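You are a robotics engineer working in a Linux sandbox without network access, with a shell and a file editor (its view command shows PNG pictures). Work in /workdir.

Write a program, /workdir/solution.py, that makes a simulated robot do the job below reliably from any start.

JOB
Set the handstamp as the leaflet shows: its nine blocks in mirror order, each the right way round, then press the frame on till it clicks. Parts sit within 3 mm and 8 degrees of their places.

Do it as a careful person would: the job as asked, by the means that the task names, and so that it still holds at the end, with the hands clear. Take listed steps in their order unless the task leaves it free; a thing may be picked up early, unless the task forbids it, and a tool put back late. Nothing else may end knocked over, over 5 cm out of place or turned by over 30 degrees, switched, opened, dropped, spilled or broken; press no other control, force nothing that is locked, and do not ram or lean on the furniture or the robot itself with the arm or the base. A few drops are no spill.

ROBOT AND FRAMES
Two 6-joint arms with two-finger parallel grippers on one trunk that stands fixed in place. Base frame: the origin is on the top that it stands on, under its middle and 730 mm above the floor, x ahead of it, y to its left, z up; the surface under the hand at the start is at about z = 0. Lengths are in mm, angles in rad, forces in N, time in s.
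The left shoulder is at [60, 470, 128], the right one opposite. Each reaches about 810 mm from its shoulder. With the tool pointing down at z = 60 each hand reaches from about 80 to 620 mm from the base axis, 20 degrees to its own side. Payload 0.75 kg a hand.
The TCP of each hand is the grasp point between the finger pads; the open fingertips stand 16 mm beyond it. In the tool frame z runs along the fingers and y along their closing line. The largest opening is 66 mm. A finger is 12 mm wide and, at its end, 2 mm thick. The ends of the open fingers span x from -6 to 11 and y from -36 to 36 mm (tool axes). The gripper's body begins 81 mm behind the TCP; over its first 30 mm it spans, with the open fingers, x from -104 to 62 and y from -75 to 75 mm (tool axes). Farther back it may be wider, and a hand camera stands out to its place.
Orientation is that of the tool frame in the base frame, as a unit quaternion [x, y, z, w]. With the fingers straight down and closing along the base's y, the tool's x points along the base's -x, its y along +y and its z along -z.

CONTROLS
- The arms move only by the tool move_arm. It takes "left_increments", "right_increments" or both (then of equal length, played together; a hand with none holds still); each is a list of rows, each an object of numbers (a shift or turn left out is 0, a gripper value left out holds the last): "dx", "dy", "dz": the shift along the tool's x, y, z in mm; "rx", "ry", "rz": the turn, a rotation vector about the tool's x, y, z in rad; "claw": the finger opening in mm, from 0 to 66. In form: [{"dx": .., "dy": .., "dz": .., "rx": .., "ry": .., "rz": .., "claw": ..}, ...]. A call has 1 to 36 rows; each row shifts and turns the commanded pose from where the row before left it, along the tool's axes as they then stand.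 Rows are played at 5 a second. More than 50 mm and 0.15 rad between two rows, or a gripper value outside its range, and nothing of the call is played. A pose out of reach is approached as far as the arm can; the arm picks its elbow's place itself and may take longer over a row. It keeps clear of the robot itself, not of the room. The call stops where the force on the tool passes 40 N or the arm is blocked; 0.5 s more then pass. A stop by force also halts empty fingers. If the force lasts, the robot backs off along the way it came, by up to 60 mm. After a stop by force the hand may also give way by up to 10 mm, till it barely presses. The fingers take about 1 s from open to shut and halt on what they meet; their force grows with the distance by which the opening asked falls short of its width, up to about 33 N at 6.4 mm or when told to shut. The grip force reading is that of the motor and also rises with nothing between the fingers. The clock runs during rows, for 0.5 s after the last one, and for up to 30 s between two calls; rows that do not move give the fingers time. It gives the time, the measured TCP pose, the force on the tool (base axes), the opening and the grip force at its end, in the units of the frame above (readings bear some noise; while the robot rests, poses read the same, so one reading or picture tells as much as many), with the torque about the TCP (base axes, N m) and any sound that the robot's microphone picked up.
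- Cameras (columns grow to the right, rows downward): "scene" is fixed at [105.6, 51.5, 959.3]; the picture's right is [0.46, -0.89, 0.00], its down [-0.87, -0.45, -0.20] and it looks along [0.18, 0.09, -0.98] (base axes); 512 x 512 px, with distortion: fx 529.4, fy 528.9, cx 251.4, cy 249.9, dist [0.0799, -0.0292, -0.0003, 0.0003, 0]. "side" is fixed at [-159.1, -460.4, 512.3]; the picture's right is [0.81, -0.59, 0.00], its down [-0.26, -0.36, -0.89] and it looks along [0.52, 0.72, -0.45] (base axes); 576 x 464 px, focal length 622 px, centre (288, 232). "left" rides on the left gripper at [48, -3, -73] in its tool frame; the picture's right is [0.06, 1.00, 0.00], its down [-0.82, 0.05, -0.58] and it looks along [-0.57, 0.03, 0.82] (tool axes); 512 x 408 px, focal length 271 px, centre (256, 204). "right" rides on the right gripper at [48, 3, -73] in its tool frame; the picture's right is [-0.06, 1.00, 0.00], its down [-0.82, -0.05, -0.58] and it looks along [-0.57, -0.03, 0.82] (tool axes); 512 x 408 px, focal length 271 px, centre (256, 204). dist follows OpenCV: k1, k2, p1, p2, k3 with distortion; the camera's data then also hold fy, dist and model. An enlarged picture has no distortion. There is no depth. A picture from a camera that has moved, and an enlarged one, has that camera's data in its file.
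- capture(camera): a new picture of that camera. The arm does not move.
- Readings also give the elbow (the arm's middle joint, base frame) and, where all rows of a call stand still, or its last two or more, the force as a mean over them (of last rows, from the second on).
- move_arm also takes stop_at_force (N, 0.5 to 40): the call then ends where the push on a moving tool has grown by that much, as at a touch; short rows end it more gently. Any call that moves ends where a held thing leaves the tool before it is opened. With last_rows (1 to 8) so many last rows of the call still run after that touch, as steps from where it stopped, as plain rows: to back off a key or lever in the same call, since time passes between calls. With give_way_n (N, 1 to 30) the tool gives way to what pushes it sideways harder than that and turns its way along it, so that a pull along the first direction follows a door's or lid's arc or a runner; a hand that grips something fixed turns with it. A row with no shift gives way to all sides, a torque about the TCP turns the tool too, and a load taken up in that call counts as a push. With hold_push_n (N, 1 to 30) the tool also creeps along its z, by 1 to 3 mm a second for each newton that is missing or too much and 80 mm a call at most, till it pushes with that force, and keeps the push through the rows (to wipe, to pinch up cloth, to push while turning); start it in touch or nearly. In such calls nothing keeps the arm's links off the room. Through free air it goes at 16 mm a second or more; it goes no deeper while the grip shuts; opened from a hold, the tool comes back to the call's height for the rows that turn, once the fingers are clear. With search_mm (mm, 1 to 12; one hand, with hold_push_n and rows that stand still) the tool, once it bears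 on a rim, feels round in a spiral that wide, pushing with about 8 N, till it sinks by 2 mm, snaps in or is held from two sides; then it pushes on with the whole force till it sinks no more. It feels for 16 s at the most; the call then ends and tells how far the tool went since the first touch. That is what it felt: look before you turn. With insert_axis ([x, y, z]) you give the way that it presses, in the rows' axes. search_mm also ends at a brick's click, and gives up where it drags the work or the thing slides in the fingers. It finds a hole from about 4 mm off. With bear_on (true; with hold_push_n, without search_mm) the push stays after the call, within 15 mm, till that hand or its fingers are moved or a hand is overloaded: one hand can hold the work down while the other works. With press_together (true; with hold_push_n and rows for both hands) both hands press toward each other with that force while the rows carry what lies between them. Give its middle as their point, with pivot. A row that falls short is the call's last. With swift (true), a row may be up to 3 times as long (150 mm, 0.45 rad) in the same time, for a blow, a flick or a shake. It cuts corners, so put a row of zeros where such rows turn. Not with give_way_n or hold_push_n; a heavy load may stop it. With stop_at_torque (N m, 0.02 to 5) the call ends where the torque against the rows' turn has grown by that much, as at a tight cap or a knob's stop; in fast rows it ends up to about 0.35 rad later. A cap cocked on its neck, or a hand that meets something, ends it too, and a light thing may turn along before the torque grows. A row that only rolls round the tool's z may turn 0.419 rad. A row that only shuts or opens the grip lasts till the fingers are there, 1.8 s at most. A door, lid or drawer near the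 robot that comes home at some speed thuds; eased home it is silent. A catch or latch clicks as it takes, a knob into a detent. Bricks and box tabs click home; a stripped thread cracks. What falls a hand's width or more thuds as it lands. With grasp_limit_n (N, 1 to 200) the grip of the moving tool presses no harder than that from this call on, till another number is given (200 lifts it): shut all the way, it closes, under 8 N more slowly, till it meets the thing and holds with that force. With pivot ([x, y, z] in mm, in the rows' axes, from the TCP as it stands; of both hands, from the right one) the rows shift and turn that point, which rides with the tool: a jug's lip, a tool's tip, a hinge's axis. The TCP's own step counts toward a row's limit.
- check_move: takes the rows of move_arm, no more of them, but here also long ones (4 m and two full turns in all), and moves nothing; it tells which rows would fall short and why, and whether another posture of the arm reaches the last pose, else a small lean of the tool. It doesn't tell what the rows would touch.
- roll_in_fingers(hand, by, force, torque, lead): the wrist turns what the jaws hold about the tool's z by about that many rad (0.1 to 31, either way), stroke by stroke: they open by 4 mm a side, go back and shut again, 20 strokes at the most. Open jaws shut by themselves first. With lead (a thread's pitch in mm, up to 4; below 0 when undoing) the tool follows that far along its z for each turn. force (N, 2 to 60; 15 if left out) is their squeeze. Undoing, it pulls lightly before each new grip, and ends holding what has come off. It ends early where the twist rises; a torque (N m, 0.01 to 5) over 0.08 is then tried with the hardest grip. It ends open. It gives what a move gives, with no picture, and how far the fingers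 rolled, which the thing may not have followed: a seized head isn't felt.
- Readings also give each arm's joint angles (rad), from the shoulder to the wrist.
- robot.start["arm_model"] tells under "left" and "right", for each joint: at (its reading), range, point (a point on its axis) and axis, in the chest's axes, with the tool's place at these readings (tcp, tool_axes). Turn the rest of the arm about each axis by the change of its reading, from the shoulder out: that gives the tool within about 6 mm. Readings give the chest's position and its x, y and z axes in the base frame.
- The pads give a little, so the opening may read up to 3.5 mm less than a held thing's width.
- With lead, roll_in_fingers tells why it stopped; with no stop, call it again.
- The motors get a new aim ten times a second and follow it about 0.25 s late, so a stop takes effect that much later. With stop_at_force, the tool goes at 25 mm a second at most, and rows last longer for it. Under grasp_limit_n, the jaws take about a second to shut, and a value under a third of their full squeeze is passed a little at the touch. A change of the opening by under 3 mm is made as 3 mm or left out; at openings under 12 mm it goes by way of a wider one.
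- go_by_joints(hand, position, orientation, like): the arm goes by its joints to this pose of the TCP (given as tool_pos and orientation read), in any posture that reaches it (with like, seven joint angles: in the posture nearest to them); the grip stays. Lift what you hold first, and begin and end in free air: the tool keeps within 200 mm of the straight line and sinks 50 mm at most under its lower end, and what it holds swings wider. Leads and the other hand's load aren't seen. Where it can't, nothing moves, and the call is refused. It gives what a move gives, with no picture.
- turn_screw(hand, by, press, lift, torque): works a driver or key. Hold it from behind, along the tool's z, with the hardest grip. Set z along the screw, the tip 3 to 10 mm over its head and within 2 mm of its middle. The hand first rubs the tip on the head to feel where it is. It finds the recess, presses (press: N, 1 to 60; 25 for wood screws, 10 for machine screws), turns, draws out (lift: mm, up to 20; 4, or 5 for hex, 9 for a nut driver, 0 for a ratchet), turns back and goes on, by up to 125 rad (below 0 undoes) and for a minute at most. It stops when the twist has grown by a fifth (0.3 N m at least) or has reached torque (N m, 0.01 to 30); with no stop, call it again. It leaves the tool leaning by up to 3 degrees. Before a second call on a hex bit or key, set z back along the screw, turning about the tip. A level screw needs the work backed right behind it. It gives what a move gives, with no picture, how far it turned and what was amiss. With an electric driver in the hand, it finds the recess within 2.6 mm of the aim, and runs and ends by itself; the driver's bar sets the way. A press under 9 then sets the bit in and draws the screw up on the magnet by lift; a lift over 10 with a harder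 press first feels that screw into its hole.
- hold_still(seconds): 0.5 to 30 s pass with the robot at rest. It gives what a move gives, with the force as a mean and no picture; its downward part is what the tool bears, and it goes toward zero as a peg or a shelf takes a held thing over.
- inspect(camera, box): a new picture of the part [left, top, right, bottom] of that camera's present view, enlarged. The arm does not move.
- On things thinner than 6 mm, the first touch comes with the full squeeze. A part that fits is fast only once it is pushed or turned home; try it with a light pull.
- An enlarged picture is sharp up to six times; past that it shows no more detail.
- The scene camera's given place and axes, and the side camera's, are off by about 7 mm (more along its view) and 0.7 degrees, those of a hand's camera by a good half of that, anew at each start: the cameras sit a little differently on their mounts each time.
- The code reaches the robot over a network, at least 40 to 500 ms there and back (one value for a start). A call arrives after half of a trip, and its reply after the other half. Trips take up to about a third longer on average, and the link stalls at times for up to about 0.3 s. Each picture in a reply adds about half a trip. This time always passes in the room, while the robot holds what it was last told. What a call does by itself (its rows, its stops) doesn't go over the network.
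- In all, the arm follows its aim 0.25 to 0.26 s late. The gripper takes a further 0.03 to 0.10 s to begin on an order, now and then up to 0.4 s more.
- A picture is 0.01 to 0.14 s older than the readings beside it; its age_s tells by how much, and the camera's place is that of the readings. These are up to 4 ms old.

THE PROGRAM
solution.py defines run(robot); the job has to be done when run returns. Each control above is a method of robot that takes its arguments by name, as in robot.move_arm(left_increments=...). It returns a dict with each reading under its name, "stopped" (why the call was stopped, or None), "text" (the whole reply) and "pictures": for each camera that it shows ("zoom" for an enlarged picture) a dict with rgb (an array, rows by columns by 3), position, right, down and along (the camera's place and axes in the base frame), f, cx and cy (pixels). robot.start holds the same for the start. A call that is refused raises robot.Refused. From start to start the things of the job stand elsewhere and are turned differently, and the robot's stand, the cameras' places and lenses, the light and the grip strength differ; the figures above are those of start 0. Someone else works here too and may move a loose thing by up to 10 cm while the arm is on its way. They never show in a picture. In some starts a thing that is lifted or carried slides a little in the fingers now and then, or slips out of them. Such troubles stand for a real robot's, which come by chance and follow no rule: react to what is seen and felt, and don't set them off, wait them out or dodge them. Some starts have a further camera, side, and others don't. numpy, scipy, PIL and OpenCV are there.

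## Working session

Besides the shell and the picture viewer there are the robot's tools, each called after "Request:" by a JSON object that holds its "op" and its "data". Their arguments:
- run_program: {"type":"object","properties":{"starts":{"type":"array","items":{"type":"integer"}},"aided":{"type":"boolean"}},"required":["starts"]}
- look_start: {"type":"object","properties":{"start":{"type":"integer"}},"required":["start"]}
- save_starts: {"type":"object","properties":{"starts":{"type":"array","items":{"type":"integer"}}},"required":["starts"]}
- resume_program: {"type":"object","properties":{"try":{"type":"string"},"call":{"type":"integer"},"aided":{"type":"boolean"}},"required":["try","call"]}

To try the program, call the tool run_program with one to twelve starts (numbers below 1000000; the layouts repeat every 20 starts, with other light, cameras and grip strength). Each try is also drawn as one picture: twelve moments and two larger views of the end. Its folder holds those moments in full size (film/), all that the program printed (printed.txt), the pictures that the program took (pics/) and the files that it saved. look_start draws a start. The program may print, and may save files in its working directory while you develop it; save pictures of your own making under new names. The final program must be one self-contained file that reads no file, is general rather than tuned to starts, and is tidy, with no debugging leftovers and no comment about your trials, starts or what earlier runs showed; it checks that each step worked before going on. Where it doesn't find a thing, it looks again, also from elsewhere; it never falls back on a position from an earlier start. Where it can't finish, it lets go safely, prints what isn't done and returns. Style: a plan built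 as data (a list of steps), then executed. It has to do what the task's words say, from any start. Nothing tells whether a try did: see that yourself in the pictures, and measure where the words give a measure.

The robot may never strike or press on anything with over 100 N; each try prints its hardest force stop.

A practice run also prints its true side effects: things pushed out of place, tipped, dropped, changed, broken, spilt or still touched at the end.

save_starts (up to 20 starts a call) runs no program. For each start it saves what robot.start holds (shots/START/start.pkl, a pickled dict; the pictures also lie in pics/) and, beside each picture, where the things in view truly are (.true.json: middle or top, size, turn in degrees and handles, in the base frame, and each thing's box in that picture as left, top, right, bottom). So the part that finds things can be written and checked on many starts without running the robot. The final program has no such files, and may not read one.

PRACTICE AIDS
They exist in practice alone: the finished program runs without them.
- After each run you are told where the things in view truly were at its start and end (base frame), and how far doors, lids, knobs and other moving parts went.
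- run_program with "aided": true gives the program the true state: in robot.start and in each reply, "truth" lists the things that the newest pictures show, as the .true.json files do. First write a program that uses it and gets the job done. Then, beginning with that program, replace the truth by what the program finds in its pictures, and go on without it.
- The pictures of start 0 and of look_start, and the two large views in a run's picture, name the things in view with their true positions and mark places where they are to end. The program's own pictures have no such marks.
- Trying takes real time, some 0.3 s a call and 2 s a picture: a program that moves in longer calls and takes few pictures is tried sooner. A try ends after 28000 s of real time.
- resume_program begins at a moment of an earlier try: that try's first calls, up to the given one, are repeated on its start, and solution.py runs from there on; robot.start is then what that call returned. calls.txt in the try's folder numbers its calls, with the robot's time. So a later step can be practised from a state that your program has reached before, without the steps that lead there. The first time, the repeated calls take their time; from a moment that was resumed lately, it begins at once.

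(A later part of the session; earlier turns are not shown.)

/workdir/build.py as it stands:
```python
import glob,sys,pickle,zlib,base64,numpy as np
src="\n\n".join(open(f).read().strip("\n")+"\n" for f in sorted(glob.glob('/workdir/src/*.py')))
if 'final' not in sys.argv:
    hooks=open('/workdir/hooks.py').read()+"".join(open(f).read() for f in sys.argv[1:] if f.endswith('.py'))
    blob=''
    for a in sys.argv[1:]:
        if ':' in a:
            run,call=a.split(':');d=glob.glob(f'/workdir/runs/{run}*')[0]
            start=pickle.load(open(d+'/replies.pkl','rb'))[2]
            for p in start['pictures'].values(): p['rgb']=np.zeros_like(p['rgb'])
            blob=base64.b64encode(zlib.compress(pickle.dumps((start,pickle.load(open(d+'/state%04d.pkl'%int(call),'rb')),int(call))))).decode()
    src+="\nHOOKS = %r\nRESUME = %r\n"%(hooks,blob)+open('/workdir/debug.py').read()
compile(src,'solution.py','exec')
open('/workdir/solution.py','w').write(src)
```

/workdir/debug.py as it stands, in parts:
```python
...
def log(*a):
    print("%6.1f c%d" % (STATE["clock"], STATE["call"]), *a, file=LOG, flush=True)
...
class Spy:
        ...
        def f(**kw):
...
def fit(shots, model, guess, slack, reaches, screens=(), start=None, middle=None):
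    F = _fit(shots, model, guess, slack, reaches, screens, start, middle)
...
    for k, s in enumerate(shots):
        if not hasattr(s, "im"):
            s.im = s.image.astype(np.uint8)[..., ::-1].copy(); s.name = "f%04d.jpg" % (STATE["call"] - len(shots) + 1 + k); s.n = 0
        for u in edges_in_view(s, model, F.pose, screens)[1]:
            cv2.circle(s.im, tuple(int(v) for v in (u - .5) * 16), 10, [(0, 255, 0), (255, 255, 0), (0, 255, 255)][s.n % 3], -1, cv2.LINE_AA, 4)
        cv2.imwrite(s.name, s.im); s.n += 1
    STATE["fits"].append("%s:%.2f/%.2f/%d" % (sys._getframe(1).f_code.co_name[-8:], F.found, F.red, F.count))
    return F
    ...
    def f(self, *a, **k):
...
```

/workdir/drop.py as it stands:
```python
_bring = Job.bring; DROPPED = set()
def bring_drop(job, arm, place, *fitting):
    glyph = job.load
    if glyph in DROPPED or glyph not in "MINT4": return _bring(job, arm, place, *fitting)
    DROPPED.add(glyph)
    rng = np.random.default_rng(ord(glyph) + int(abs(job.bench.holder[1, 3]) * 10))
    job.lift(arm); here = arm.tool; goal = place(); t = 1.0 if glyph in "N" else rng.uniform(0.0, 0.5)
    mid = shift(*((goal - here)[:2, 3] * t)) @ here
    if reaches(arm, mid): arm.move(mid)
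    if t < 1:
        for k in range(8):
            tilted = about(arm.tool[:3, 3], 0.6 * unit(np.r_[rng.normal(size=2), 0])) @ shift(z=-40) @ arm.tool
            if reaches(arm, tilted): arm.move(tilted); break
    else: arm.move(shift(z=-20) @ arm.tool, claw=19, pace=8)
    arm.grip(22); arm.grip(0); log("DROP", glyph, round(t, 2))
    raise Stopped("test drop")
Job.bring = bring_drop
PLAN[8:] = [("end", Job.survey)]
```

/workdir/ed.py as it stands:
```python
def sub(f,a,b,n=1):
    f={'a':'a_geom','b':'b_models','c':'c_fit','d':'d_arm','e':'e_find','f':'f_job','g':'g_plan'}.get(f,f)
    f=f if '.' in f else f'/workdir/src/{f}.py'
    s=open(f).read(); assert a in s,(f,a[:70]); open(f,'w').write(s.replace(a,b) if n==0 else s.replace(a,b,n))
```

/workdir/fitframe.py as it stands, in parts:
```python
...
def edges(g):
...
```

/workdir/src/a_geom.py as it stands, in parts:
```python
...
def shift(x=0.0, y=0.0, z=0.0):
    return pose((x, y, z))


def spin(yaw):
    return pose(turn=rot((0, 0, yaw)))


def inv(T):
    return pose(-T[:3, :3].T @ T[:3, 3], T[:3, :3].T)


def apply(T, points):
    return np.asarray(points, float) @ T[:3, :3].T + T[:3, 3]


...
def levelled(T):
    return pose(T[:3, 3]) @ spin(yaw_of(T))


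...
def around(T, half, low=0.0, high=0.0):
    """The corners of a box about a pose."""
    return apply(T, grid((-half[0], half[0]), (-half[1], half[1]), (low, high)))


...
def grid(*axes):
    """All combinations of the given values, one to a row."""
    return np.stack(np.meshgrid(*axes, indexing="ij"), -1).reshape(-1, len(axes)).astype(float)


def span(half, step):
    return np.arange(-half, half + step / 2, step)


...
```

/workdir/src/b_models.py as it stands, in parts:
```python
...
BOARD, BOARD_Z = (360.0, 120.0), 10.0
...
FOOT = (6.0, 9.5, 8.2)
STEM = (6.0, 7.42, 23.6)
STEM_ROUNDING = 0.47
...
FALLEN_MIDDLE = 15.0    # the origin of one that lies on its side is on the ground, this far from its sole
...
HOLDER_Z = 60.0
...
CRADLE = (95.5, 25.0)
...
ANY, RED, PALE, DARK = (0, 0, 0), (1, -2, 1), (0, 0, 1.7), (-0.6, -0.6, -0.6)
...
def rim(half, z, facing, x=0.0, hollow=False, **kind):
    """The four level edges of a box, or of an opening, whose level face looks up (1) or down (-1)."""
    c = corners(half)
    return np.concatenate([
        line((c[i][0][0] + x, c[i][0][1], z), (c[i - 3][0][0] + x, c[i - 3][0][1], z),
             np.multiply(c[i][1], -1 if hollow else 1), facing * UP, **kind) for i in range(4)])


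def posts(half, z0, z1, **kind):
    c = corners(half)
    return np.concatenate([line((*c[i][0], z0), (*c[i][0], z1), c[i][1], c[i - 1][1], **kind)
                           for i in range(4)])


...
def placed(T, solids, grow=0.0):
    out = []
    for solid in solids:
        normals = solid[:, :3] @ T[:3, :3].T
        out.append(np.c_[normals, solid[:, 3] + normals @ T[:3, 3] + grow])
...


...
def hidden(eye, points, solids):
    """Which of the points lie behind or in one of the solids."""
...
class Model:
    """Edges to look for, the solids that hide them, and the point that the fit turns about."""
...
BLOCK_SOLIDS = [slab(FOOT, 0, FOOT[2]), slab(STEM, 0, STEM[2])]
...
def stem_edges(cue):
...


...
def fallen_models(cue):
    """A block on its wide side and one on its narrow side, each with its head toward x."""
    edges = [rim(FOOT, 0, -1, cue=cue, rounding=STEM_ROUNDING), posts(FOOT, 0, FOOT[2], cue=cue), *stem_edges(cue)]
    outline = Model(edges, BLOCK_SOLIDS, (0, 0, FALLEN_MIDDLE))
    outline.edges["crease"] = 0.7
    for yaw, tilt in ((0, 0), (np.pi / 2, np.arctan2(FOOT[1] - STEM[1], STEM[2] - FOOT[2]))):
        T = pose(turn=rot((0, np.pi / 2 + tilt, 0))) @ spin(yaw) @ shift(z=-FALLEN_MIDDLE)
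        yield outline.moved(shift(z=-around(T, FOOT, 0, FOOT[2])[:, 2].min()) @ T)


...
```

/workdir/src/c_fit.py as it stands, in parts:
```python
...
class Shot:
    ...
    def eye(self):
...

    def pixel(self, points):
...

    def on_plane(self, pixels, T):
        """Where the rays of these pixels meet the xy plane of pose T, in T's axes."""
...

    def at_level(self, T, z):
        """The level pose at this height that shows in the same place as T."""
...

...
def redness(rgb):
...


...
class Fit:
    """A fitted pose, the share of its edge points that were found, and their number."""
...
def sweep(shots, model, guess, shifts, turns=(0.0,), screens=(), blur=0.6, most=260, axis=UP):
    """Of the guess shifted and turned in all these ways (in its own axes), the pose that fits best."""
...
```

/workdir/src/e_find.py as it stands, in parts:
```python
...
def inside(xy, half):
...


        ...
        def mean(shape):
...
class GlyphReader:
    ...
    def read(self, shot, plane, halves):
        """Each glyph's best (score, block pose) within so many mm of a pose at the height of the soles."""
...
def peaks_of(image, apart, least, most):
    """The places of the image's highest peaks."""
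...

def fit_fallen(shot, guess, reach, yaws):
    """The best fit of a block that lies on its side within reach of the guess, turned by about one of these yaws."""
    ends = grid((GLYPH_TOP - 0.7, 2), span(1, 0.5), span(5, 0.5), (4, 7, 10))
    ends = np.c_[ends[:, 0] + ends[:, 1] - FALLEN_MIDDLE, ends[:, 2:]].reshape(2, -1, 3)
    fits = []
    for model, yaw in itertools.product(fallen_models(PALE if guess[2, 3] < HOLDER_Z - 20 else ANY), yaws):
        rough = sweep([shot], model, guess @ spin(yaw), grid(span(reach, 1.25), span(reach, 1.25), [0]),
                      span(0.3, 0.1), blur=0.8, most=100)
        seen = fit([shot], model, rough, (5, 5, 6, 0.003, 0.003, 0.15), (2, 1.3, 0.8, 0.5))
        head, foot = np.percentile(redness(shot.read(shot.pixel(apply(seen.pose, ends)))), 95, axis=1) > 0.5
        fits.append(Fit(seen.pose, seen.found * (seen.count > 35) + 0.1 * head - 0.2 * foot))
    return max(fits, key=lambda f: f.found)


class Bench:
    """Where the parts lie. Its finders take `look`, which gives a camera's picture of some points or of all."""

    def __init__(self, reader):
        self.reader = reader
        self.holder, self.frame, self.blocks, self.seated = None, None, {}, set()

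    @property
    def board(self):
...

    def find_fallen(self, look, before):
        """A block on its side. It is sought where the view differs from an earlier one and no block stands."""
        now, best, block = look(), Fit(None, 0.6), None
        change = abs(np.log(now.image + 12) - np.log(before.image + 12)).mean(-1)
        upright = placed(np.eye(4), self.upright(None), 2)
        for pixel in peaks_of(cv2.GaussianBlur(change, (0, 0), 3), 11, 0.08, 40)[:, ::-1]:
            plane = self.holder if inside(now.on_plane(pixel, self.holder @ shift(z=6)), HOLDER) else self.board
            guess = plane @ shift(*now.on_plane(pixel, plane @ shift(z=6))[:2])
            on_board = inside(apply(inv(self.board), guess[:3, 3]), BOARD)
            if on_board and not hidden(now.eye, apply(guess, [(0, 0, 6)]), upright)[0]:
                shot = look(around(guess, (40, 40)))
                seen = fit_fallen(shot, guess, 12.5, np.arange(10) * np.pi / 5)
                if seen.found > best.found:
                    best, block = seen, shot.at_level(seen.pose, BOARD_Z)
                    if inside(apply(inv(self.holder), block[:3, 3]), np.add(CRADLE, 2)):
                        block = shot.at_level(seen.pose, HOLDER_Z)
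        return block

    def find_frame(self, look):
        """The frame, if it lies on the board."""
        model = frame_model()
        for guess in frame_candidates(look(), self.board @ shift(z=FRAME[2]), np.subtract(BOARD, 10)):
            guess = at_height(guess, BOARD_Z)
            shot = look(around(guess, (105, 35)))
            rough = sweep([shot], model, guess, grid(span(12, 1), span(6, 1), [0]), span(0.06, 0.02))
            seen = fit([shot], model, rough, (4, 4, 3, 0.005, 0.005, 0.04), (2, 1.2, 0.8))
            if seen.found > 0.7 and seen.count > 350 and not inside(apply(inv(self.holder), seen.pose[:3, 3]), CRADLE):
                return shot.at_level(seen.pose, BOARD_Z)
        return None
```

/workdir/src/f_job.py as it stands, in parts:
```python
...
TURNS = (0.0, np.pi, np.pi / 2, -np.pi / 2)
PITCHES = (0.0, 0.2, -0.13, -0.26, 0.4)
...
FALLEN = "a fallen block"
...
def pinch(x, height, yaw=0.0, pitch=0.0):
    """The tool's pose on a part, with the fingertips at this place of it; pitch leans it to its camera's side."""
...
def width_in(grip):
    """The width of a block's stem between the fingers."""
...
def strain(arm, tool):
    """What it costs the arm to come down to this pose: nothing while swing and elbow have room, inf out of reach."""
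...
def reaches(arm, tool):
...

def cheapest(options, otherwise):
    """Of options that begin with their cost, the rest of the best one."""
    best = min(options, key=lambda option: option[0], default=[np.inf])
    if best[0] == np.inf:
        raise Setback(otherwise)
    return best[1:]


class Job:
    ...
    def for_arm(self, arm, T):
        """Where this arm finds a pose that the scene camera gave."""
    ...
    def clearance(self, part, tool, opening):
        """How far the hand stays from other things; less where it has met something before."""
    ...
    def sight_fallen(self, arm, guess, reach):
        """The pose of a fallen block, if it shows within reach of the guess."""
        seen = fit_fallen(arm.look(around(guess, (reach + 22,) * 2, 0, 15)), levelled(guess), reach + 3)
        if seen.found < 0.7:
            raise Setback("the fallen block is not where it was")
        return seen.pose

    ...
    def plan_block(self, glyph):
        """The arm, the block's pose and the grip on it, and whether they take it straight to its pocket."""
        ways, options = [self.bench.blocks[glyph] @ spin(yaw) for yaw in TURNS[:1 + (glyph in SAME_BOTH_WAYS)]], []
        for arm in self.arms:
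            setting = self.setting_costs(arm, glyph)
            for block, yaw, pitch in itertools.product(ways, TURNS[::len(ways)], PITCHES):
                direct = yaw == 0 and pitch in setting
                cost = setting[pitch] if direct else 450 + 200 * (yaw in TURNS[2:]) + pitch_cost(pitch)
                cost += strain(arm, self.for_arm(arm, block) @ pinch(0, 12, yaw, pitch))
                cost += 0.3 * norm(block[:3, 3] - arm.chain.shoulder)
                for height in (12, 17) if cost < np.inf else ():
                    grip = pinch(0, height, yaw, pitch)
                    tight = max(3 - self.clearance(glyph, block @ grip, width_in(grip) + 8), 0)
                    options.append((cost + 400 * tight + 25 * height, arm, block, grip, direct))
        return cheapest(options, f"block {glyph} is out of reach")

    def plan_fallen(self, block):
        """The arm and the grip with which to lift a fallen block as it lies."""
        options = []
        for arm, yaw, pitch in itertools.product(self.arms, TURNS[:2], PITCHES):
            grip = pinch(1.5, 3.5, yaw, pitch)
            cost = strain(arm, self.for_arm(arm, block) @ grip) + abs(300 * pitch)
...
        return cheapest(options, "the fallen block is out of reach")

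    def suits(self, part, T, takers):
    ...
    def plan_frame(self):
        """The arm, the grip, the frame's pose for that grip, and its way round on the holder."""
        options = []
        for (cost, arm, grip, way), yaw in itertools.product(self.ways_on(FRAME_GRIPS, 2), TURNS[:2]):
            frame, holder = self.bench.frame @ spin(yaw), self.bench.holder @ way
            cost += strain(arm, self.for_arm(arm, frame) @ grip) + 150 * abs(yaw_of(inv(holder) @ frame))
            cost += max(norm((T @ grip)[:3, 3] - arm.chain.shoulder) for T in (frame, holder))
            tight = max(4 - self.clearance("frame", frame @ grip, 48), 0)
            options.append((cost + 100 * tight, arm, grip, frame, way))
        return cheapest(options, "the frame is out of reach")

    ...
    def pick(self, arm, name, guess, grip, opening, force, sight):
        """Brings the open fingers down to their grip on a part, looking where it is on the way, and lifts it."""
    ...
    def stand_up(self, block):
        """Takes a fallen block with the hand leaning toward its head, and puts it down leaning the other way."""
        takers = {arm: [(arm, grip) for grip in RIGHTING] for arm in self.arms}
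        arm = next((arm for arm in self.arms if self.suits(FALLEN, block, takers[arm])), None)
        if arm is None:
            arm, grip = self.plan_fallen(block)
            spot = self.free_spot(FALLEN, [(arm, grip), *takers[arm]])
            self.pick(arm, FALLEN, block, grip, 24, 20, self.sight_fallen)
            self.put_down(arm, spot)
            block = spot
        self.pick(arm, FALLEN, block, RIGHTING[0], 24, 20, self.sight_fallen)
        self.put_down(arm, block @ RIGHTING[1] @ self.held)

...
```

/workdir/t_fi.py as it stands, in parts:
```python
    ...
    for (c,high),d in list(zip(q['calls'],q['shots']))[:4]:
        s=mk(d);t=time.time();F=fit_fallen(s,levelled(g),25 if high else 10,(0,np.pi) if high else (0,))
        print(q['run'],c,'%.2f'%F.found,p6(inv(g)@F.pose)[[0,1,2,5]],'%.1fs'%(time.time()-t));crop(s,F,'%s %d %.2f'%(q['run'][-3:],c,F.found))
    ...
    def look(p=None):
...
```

View /workdir/v/a.png

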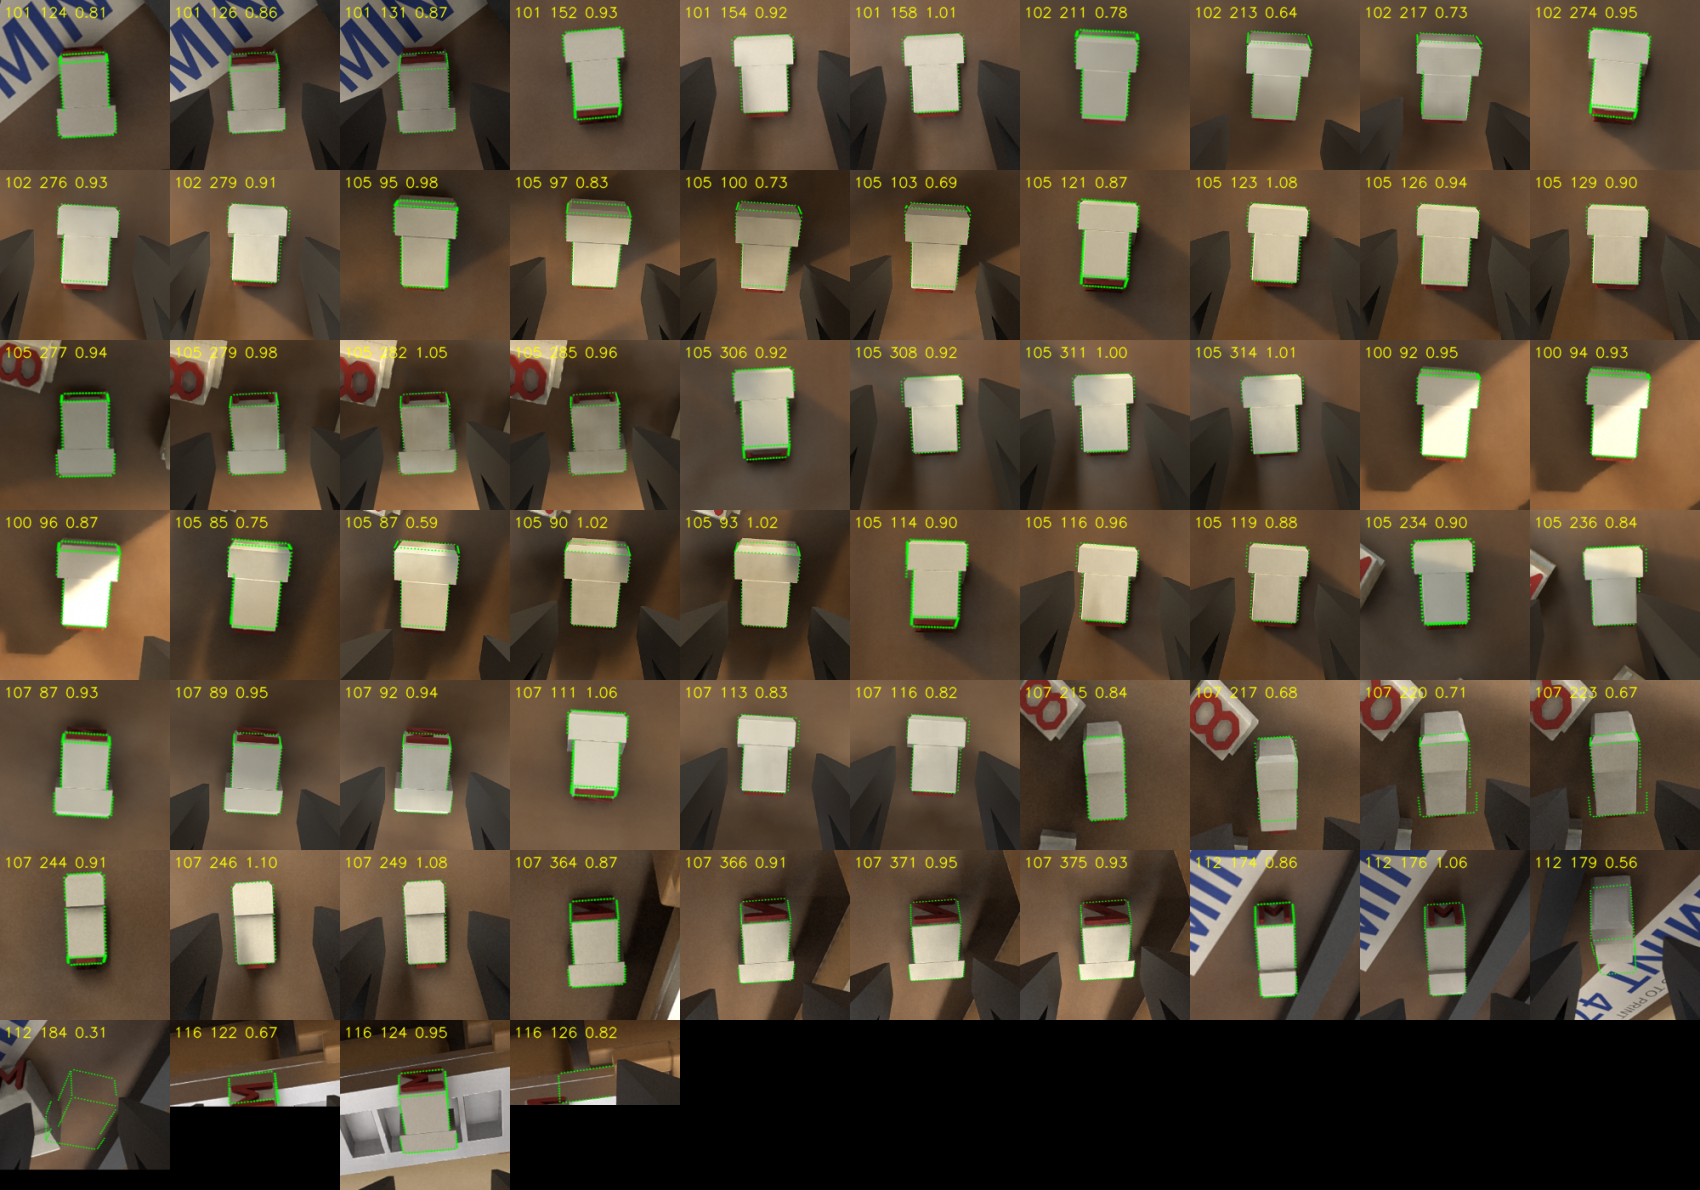

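View /workdir/v/b.png

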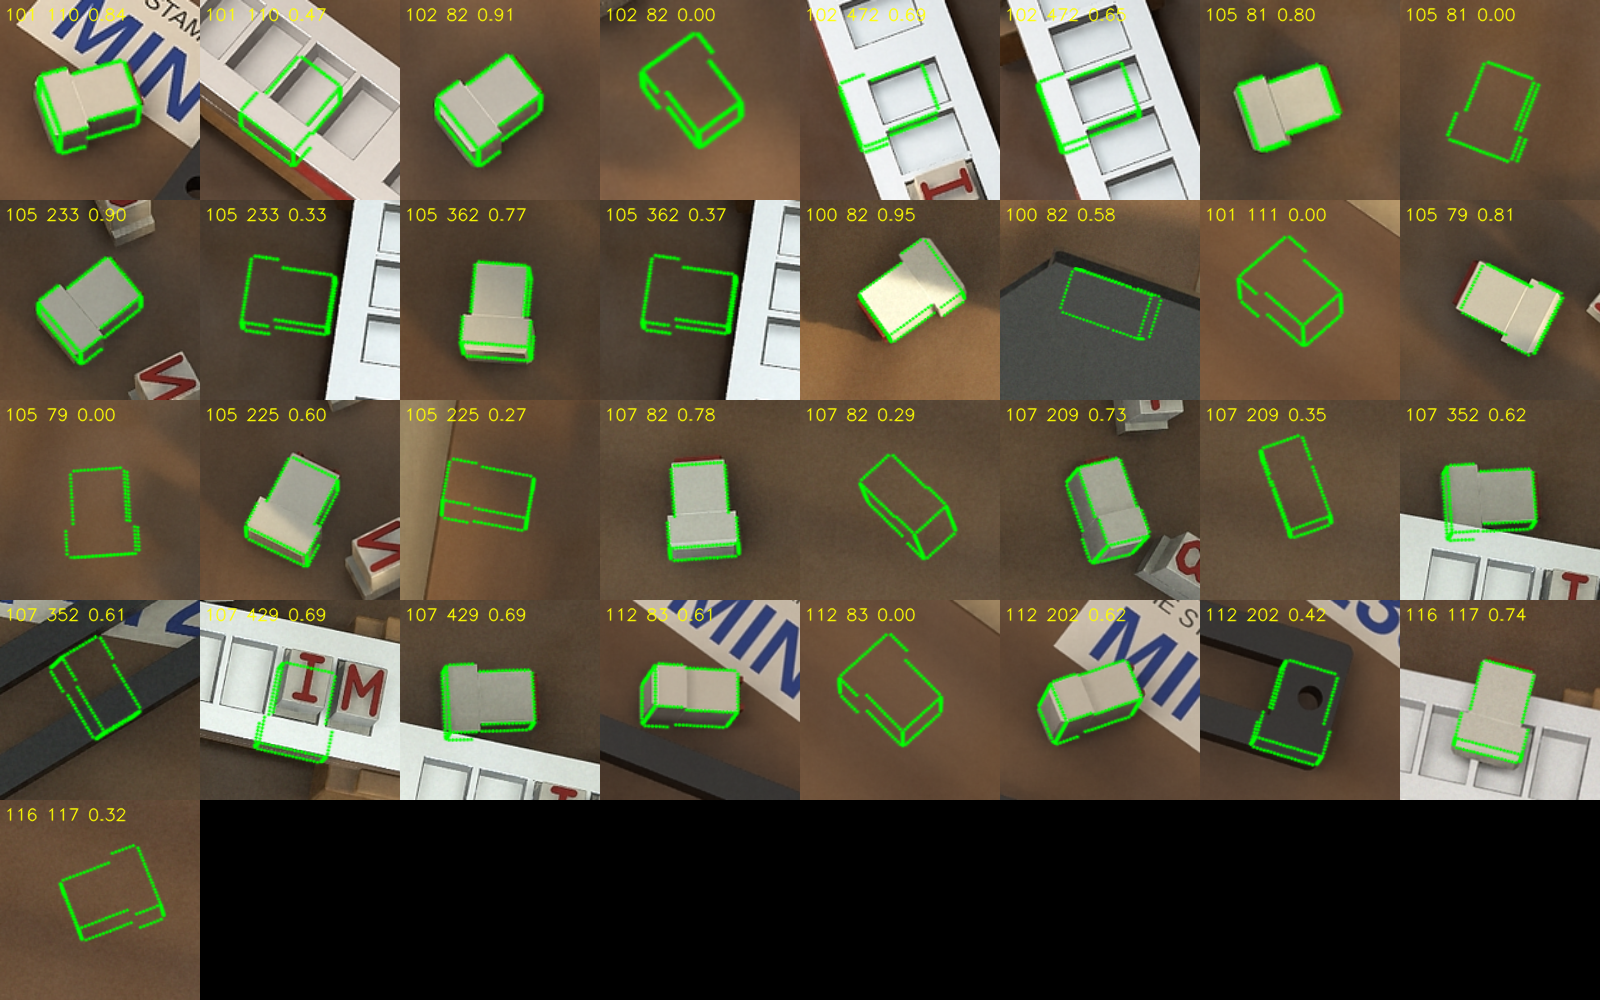

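```bash
cd /workdir && grep -h "plan_block" runs/02[4-9]*/log.txt | sed 's/.*clear //' | awk '{print $1}' | sort -n | head -12 | tr '\n' ' '; python3 - <<'EOF'
from ed import sub
sub('b','''    edges = [rim(FOOT, 0, -1, cue=cue, rounding=STEM_ROUNDING), posts(FOOT, 0, FOOT[2], cue=cue), *stem_edges(cue)]
    outline = Model(edges, BLOCK_SOLIDS, (0, 0, FALLEN_MIDDLE))
    outline.edges["crease"] = 0.7
''','''    foot = [rim(FOOT, 0, -1, cue=cue, rounding=0.9), rim(FOOT, FOOT[2], 1), posts(FOOT, 0, FOOT[2], cue=cue)]
    block = Model(foot + stem_edges(cue), BLOCK_SOLIDS, (0, 0, FALLEN_MIDDLE))
    block.edges["crease"] = 0.7
''')
sub('b','yield outline.moved','yield block.moved')
s=open('/workdir/src/e_find.py').read()
a=s.index('def fit_fallen');b=s.index('class Bench')
s=s[:a]+'''def fit_fallen(shot, guess, reach, yaws=(0.0,)):
    """The best fit of a block that lies on its side within reach of the guess. Red tells its head from its foot."""
    ends = [grid(x - FALLEN_MIDDLE + span(1, 0.5), span(5, 0.5), (4, 7, 10)) for x in (STEM[2] + 0.8, 2)]
    fits = []
    for model, yaw in itertools.product(fallen_models(PALE if guess[2, 3] < HOLDER_Z - 20 else ANY), yaws):
        rough = sweep([shot], model, guess @ spin(yaw), grid(span(reach, 1.25), span(reach, 1.25), [0]),
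                      span(0.3, 0.1), blur=0.8, most=100)
        seen = fit([shot], model, rough, (5, 5, 6, 0.003, 0.003, 0.15), (2, 1.3, 0.8, 0.5))
        head, foot = np.percentile(redness(shot.read(shot.pixel(apply(seen.pose, ends)))), 95, axis=1) > 0.5
        fits.append(Fit(seen.pose, seen.found * (seen.count > 35) + 0.1 * head - 0.2 * foot))
    return max(fits, key=lambda f: f.found)


'''+s[b:]
a=s.index('    def find_fallen');b=s.index('    def find_frame')
s=s[:a]+'''    def find_fallen(self, look, before):
        """A block on its side. It is sought where the view differs from an earlier one and no block stands."""
        now, best, block = look(), 0.7, None
        change = cv2.GaussianBlur(abs(np.log(now.image + 12) - np.log(before.image + 12)).mean(-1), (0, 0), 3)
        upright = placed(np.eye(4), self.upright(None), 2)
        for row, column in peaks_of(change, 11, 0.08, 40):
            guess = self.resting(now, shift(*now.on_plane((column, row), np.eye(4))))
            on_board = inside(apply(inv(self.board), guess[:3, 3]), BOARD)
            if on_board and not hidden(now.eye, guess[None, :3, 3], upright)[0]:
                shot = look(around(guess, (40, 40)))
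                seen = fit_fallen(shot, guess, 12.5, np.arange(10) * np.pi / 5)
                score = seen.found + 0.5 * min(change[row, column], 0.4)
                if score > best:
                    best, block = score, self.resting(shot, seen.pose)
        return block

    def resting(self, shot, T):
        """The pose on the board that shows in the same place as T, or that on the holder if this is in the way."""
        low = shot.at_level(T, BOARD_Z)
        return shot.at_level(T, HOLDER_Z) if inside(apply(inv(self.holder), low[:3, 3]), CRADLE) else low

'''+s[b:]
open('/workdir/src/e_find.py','w').write(s)
sub('f','''levelled(guess), reach + 3)
        if seen.found < 0.7:''','''levelled(guess), reach)
        if seen.found < 0.55:''')
sub('f','''        """The arm and the grip with which to lift a fallen block as it lies."""
        options = []
        for arm, yaw, pitch in itertools.product(self.arms, TURNS[:2], PITCHES):
            grip = pinch(1.5, 3.5, yaw, pitch)
            cost = strain(arm, self.for_arm(arm, block) @ grip) + abs(300 * pitch)
            options.append((cost + 400 * max(3 - self.clearance(FALLEN, block @ grip, 24), 0), arm, grip))
        return cheapest(options, "the fallen block is out of reach")
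''','''        """The arm, the grip and the opening with which to lift a fallen block as it lies, by its sides or its ends."""
        options = []
        for arm, yaw, pitch in itertools.product(self.arms, TURNS, PITCHES):
            x, opening = (1.5, 24) if yaw in TURNS[:2] else (-2.5, 34)
            grip = pinch(x, 3.5, yaw, pitch)
            cost = strain(arm, self.for_arm(arm, block) @ grip) + abs(300 * pitch) + 10 * opening
            options.append((cost + 400 * shortfall(self.clearance(FALLEN, block @ grip, opening), 4), arm, grip, opening))
        return cheapest(options, "the fallen block is out of reach")
''')
sub('f','tight = max(3 - self.clearance(glyph, block @ grip, width_in(grip) + 8), 0)','tight = shortfall(self.clearance(glyph, block @ grip, width_in(grip) + 8), 3)')
sub('f','tight = max(4 - self.clearance("frame", frame @ grip, 48), 0)','tight = shortfall(self.clearance("frame", frame @ grip, 48), 4)')
sub('f','''def cheapest(''','''def shortfall(room, wanted):
    """By how much the room falls short of what is wanted; inf where the hand would surely hit something."""
    return max(wanted - room, 0) if room > -3 else np.inf


def cheapest(''')
sub('f','''            arm, grip = self.plan_fallen(block)''','''            arm, grip, opening = self.plan_fallen(block)''')
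sub('f','self.pick(arm, FALLEN, block, grip, 24, 20,','self.pick(arm, FALLEN, block, grip, opening, 20,')
sub('t_fi.py',',(0,np.pi) if high else (0,))',')')
EOF
(OMP_NUM_THREADS=1 python3 t_fi.py hand > /tmp/h.txt &  OMP_NUM_THREADS=1 python3 t_fi.py scene; wait); awk '{printf "%s/%s:%s ", substr($1,10),$2,$3}' /tmp/h.txt; tail -2 /tmp/h.txt
```

```text
2.0 2.3 2.9 2.9 3.0 3.1 3.4 3.4 3.5 3.5 3.5 3.5 028_start101 110 [408. -19.  10. -34.] {'M': array([395., -13.,  16.])} [0.78, 0.45, 0.0] 3.3s
028_start102 82 [350. 303.  10.  18.] {'M': array([333., 295.,  16.])} [0.9, 0.0] 2.2s
028_start102 472 [221. -38.  60.   0.] {'N': array([105.,  14.,   9.])} [0.7, 0.7, 0.69, 0.69, 0.67, 0.66, 0.66, 0.35, 0.22, 0.0, 0.0] 11.4s
028_start105 81 [ 285.  236.   10. -152.] {'M': array([307., 252.,  16.])} [0.75, 0.0] 2.1s
028_start105 233 [ 230. -172.   10. -132.] {'I': array([ 249., -152.,   16.])} [0.91, 0.48, 0.26, 0.24, 0.0] 5.3s
028_start105 362 [ 330. -232.   10.  -86.] {'I': array([ 346., -212.,   16.])} [0.82, 0.48, 0.23, 0.21, 0.0] 5.1s
029_start100 82 [363. 194.  10.  52.] {'M': array([352., 190.,  16.])} [0.89, 0.56, 0.55, 0.52, 0.5, 0.45, 0.28] 7.2s
029_start101 111 None {'M': array([473.,   0.,   6.])} [0.0] 1.0s
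029_start105 79 [228. 248.  10. -18.] {'M': array([244., 264.,  16.])} [0.88, 0.0, 0.0] 3.1s
029_start105 225 [ 233. -162.   10. -109.] {'I': array([ 251., -142.,   16.])} [0.66, 0.28, 0.24, 0.21, 0.0] 5.3s
029_start107 82 [358. 134.  10.  15.] {'M': array([346., 134.,  16.])} [0.83, 0.29] 2.1s
029_start107 209 [ 249. -208.   10.   24.] {'I': array([ 237., -210.,   19.])} [0.74, 0.31, 0.27] 3.2s
029_start107 352 [266. -42.  10. -76.] {'N': array([256., -39.,  16.])} [0.57, 0.53, 0.52, 0.49, 0.43, 0.42, 0.27, 0.27, 0.26] 9.5s
029_start107 429 [207.   3.  60.  -0.] {'N': array([239., -33.,  16.])} [0.62, 0.62, 0.6, 0.57, 0.53, 0.49, 0.49, 0.48, 0.43, 0.4, 0.4, 0.4, 0.4, 0.38, 0.37, 0.34, 0.33, 0.31, 0.3] 20.1s
029_start112 83 [351.  -2.  10. -52.] {'M': array([339., -12.,  19.])} [0.69, 0.0] 2.0s
029_start112 202 [358.  11.  10. -31.] {'M': array([345.,   1.,  19.])} [0.57, 0.39, 0.38, 0.35, 0.29, 0.29, 0.28, 0.25, 0.0] 9.5s
029_start116 117 [289. -54.  10.  -3.] {'M': array([280., -55.,  67.])} [0.7, 0.3] 2.2s
101/124:0.72 101/126:0.80 101/131:0.78 101/152:0.85 101/154:0.79 101/158:0.93 102/211:0.96 102/213:0.90 102/217:0.94 102/274:0.87 102/276:0.73 102/279:0.78 105/95:0.98 105/97:0.85 105/100:0.90 105/103:0.94 105/121:0.81 105/123:0.84 105/126:0.93 105/129:0.82 105/277:0.83 105/279:0.86 105/282:0.91 105/285:0.89 105/306:0.82 105/308:0.71 105/311:0.77 105/314:0.74 100/92:0.92 100/94:0.94 100/96:0.80 105/85:1.00 105/87:1.08 105/90:1.02 105/93:0.85 105/114:0.83 105/116:0.75 105/119:0.77 105/234:0.74 105/236:0.70 107/87:0.82 107/89:0.86 107/92:0.85 107/111:0.95 107/113:1.10 107/116:1.10 107/215:0.84 107/217:0.84 107/220:0.83 107/223:0.84 107/244:0.85 107/246:0.85 107/249:0.94 107/364:0.71 107/366:0.92 107/371:0.98 107/375:0.97 112/174:0.79 112/176:0.94 112/179:0.81 112/184:0.33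 116/122:0.65 116/124:0.93 116/126:0.00 029_start116 124 0.93 [-0.49 -0.81  3.08  1.84] 0.3s
029_start116 126 0.00 [ -3.99 -17.52   0.45   5.95] 0.1s
```

View /workdir/v/a.png

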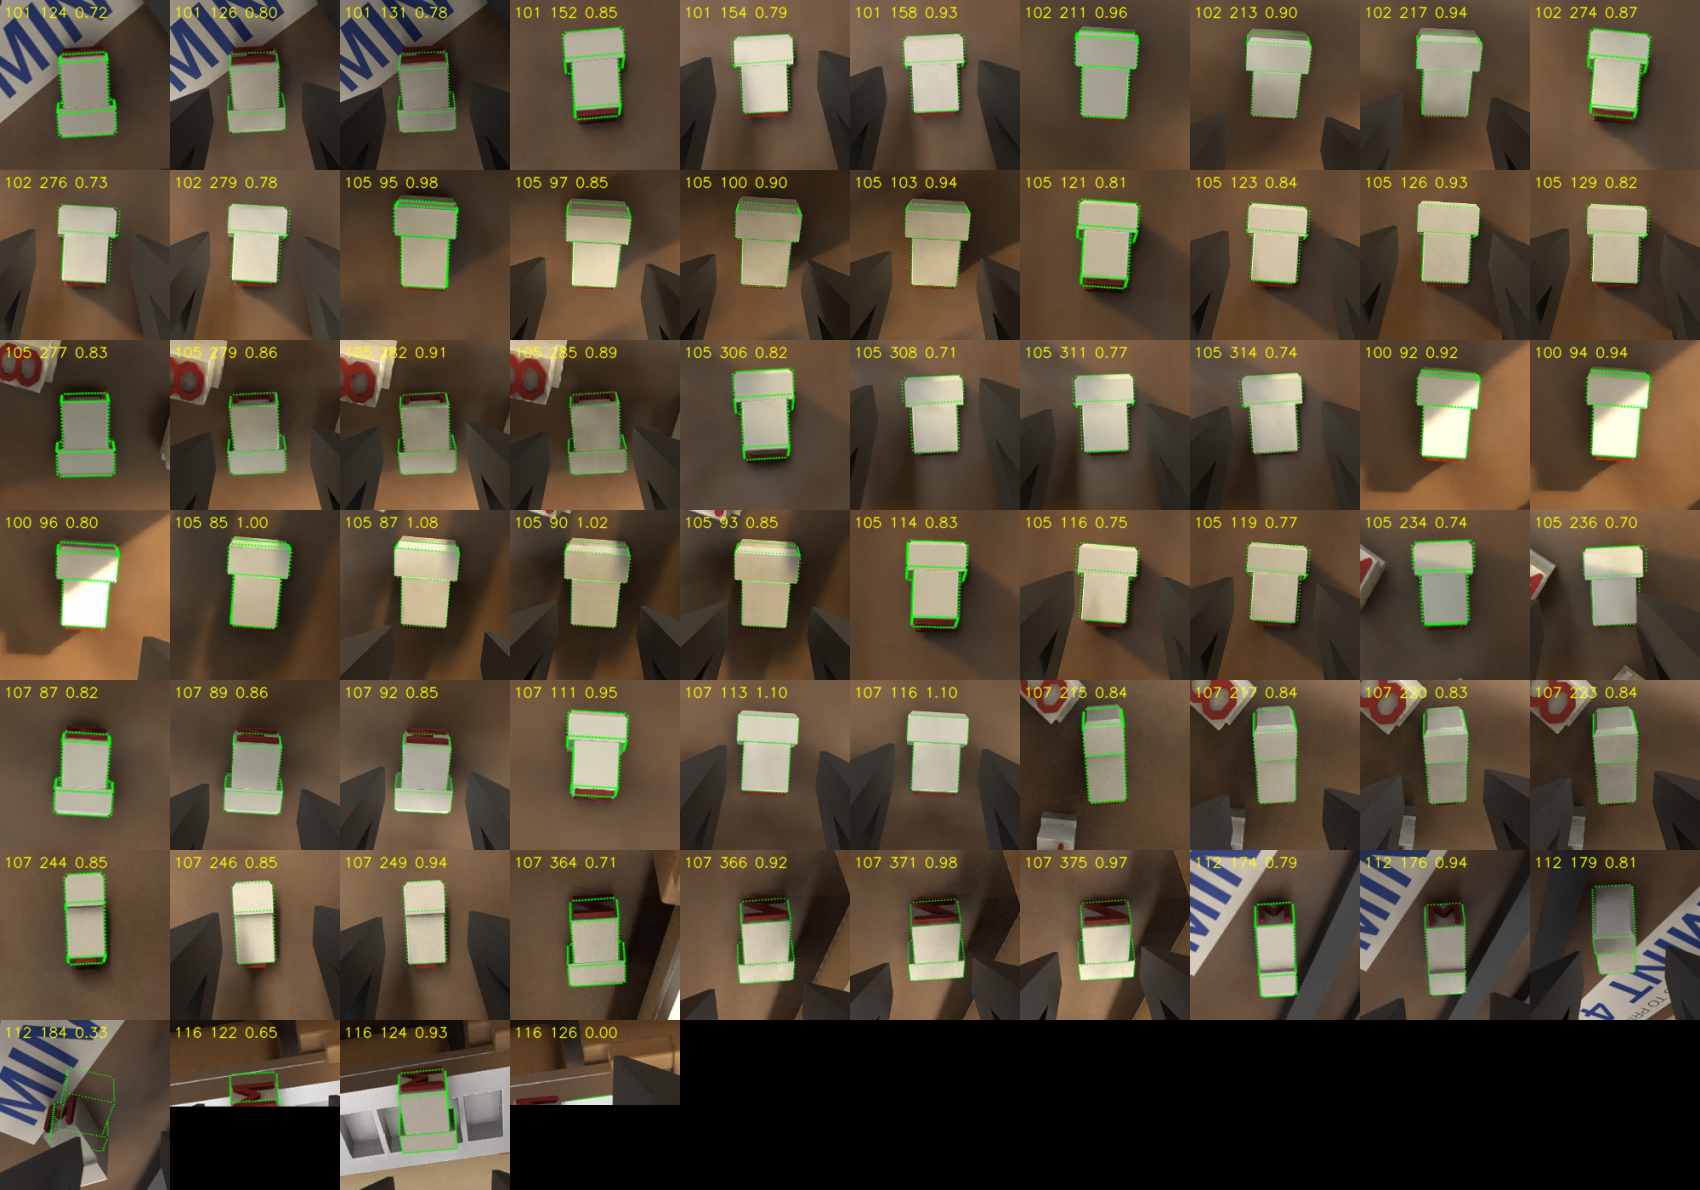

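```bash
cd /workdir && python3 - <<'EOF'
from ed import sub
sub('e','''        return shot.at_level(T, HOLDER_Z) if inside(apply(inv(self.holder), low[:3, 3]), CRADLE) else low
''','''        covered = inside(apply(inv(self.holder), low[:3, 3]), np.add(CRADLE, 5))
        return shot.at_level(T, HOLDER_Z) if covered else low
''')
sub('debug.py','''    if sys._getframe(1).f_code.co_name == "fit_fallen" and reaches[0] > 2: return F
''','''    if sys._getframe(1).f_code.co_name == "fit_fallen" and F.found < 0.55: return F
''')
EOF
python3 build.py drop.py
```

```text
(no output)
```

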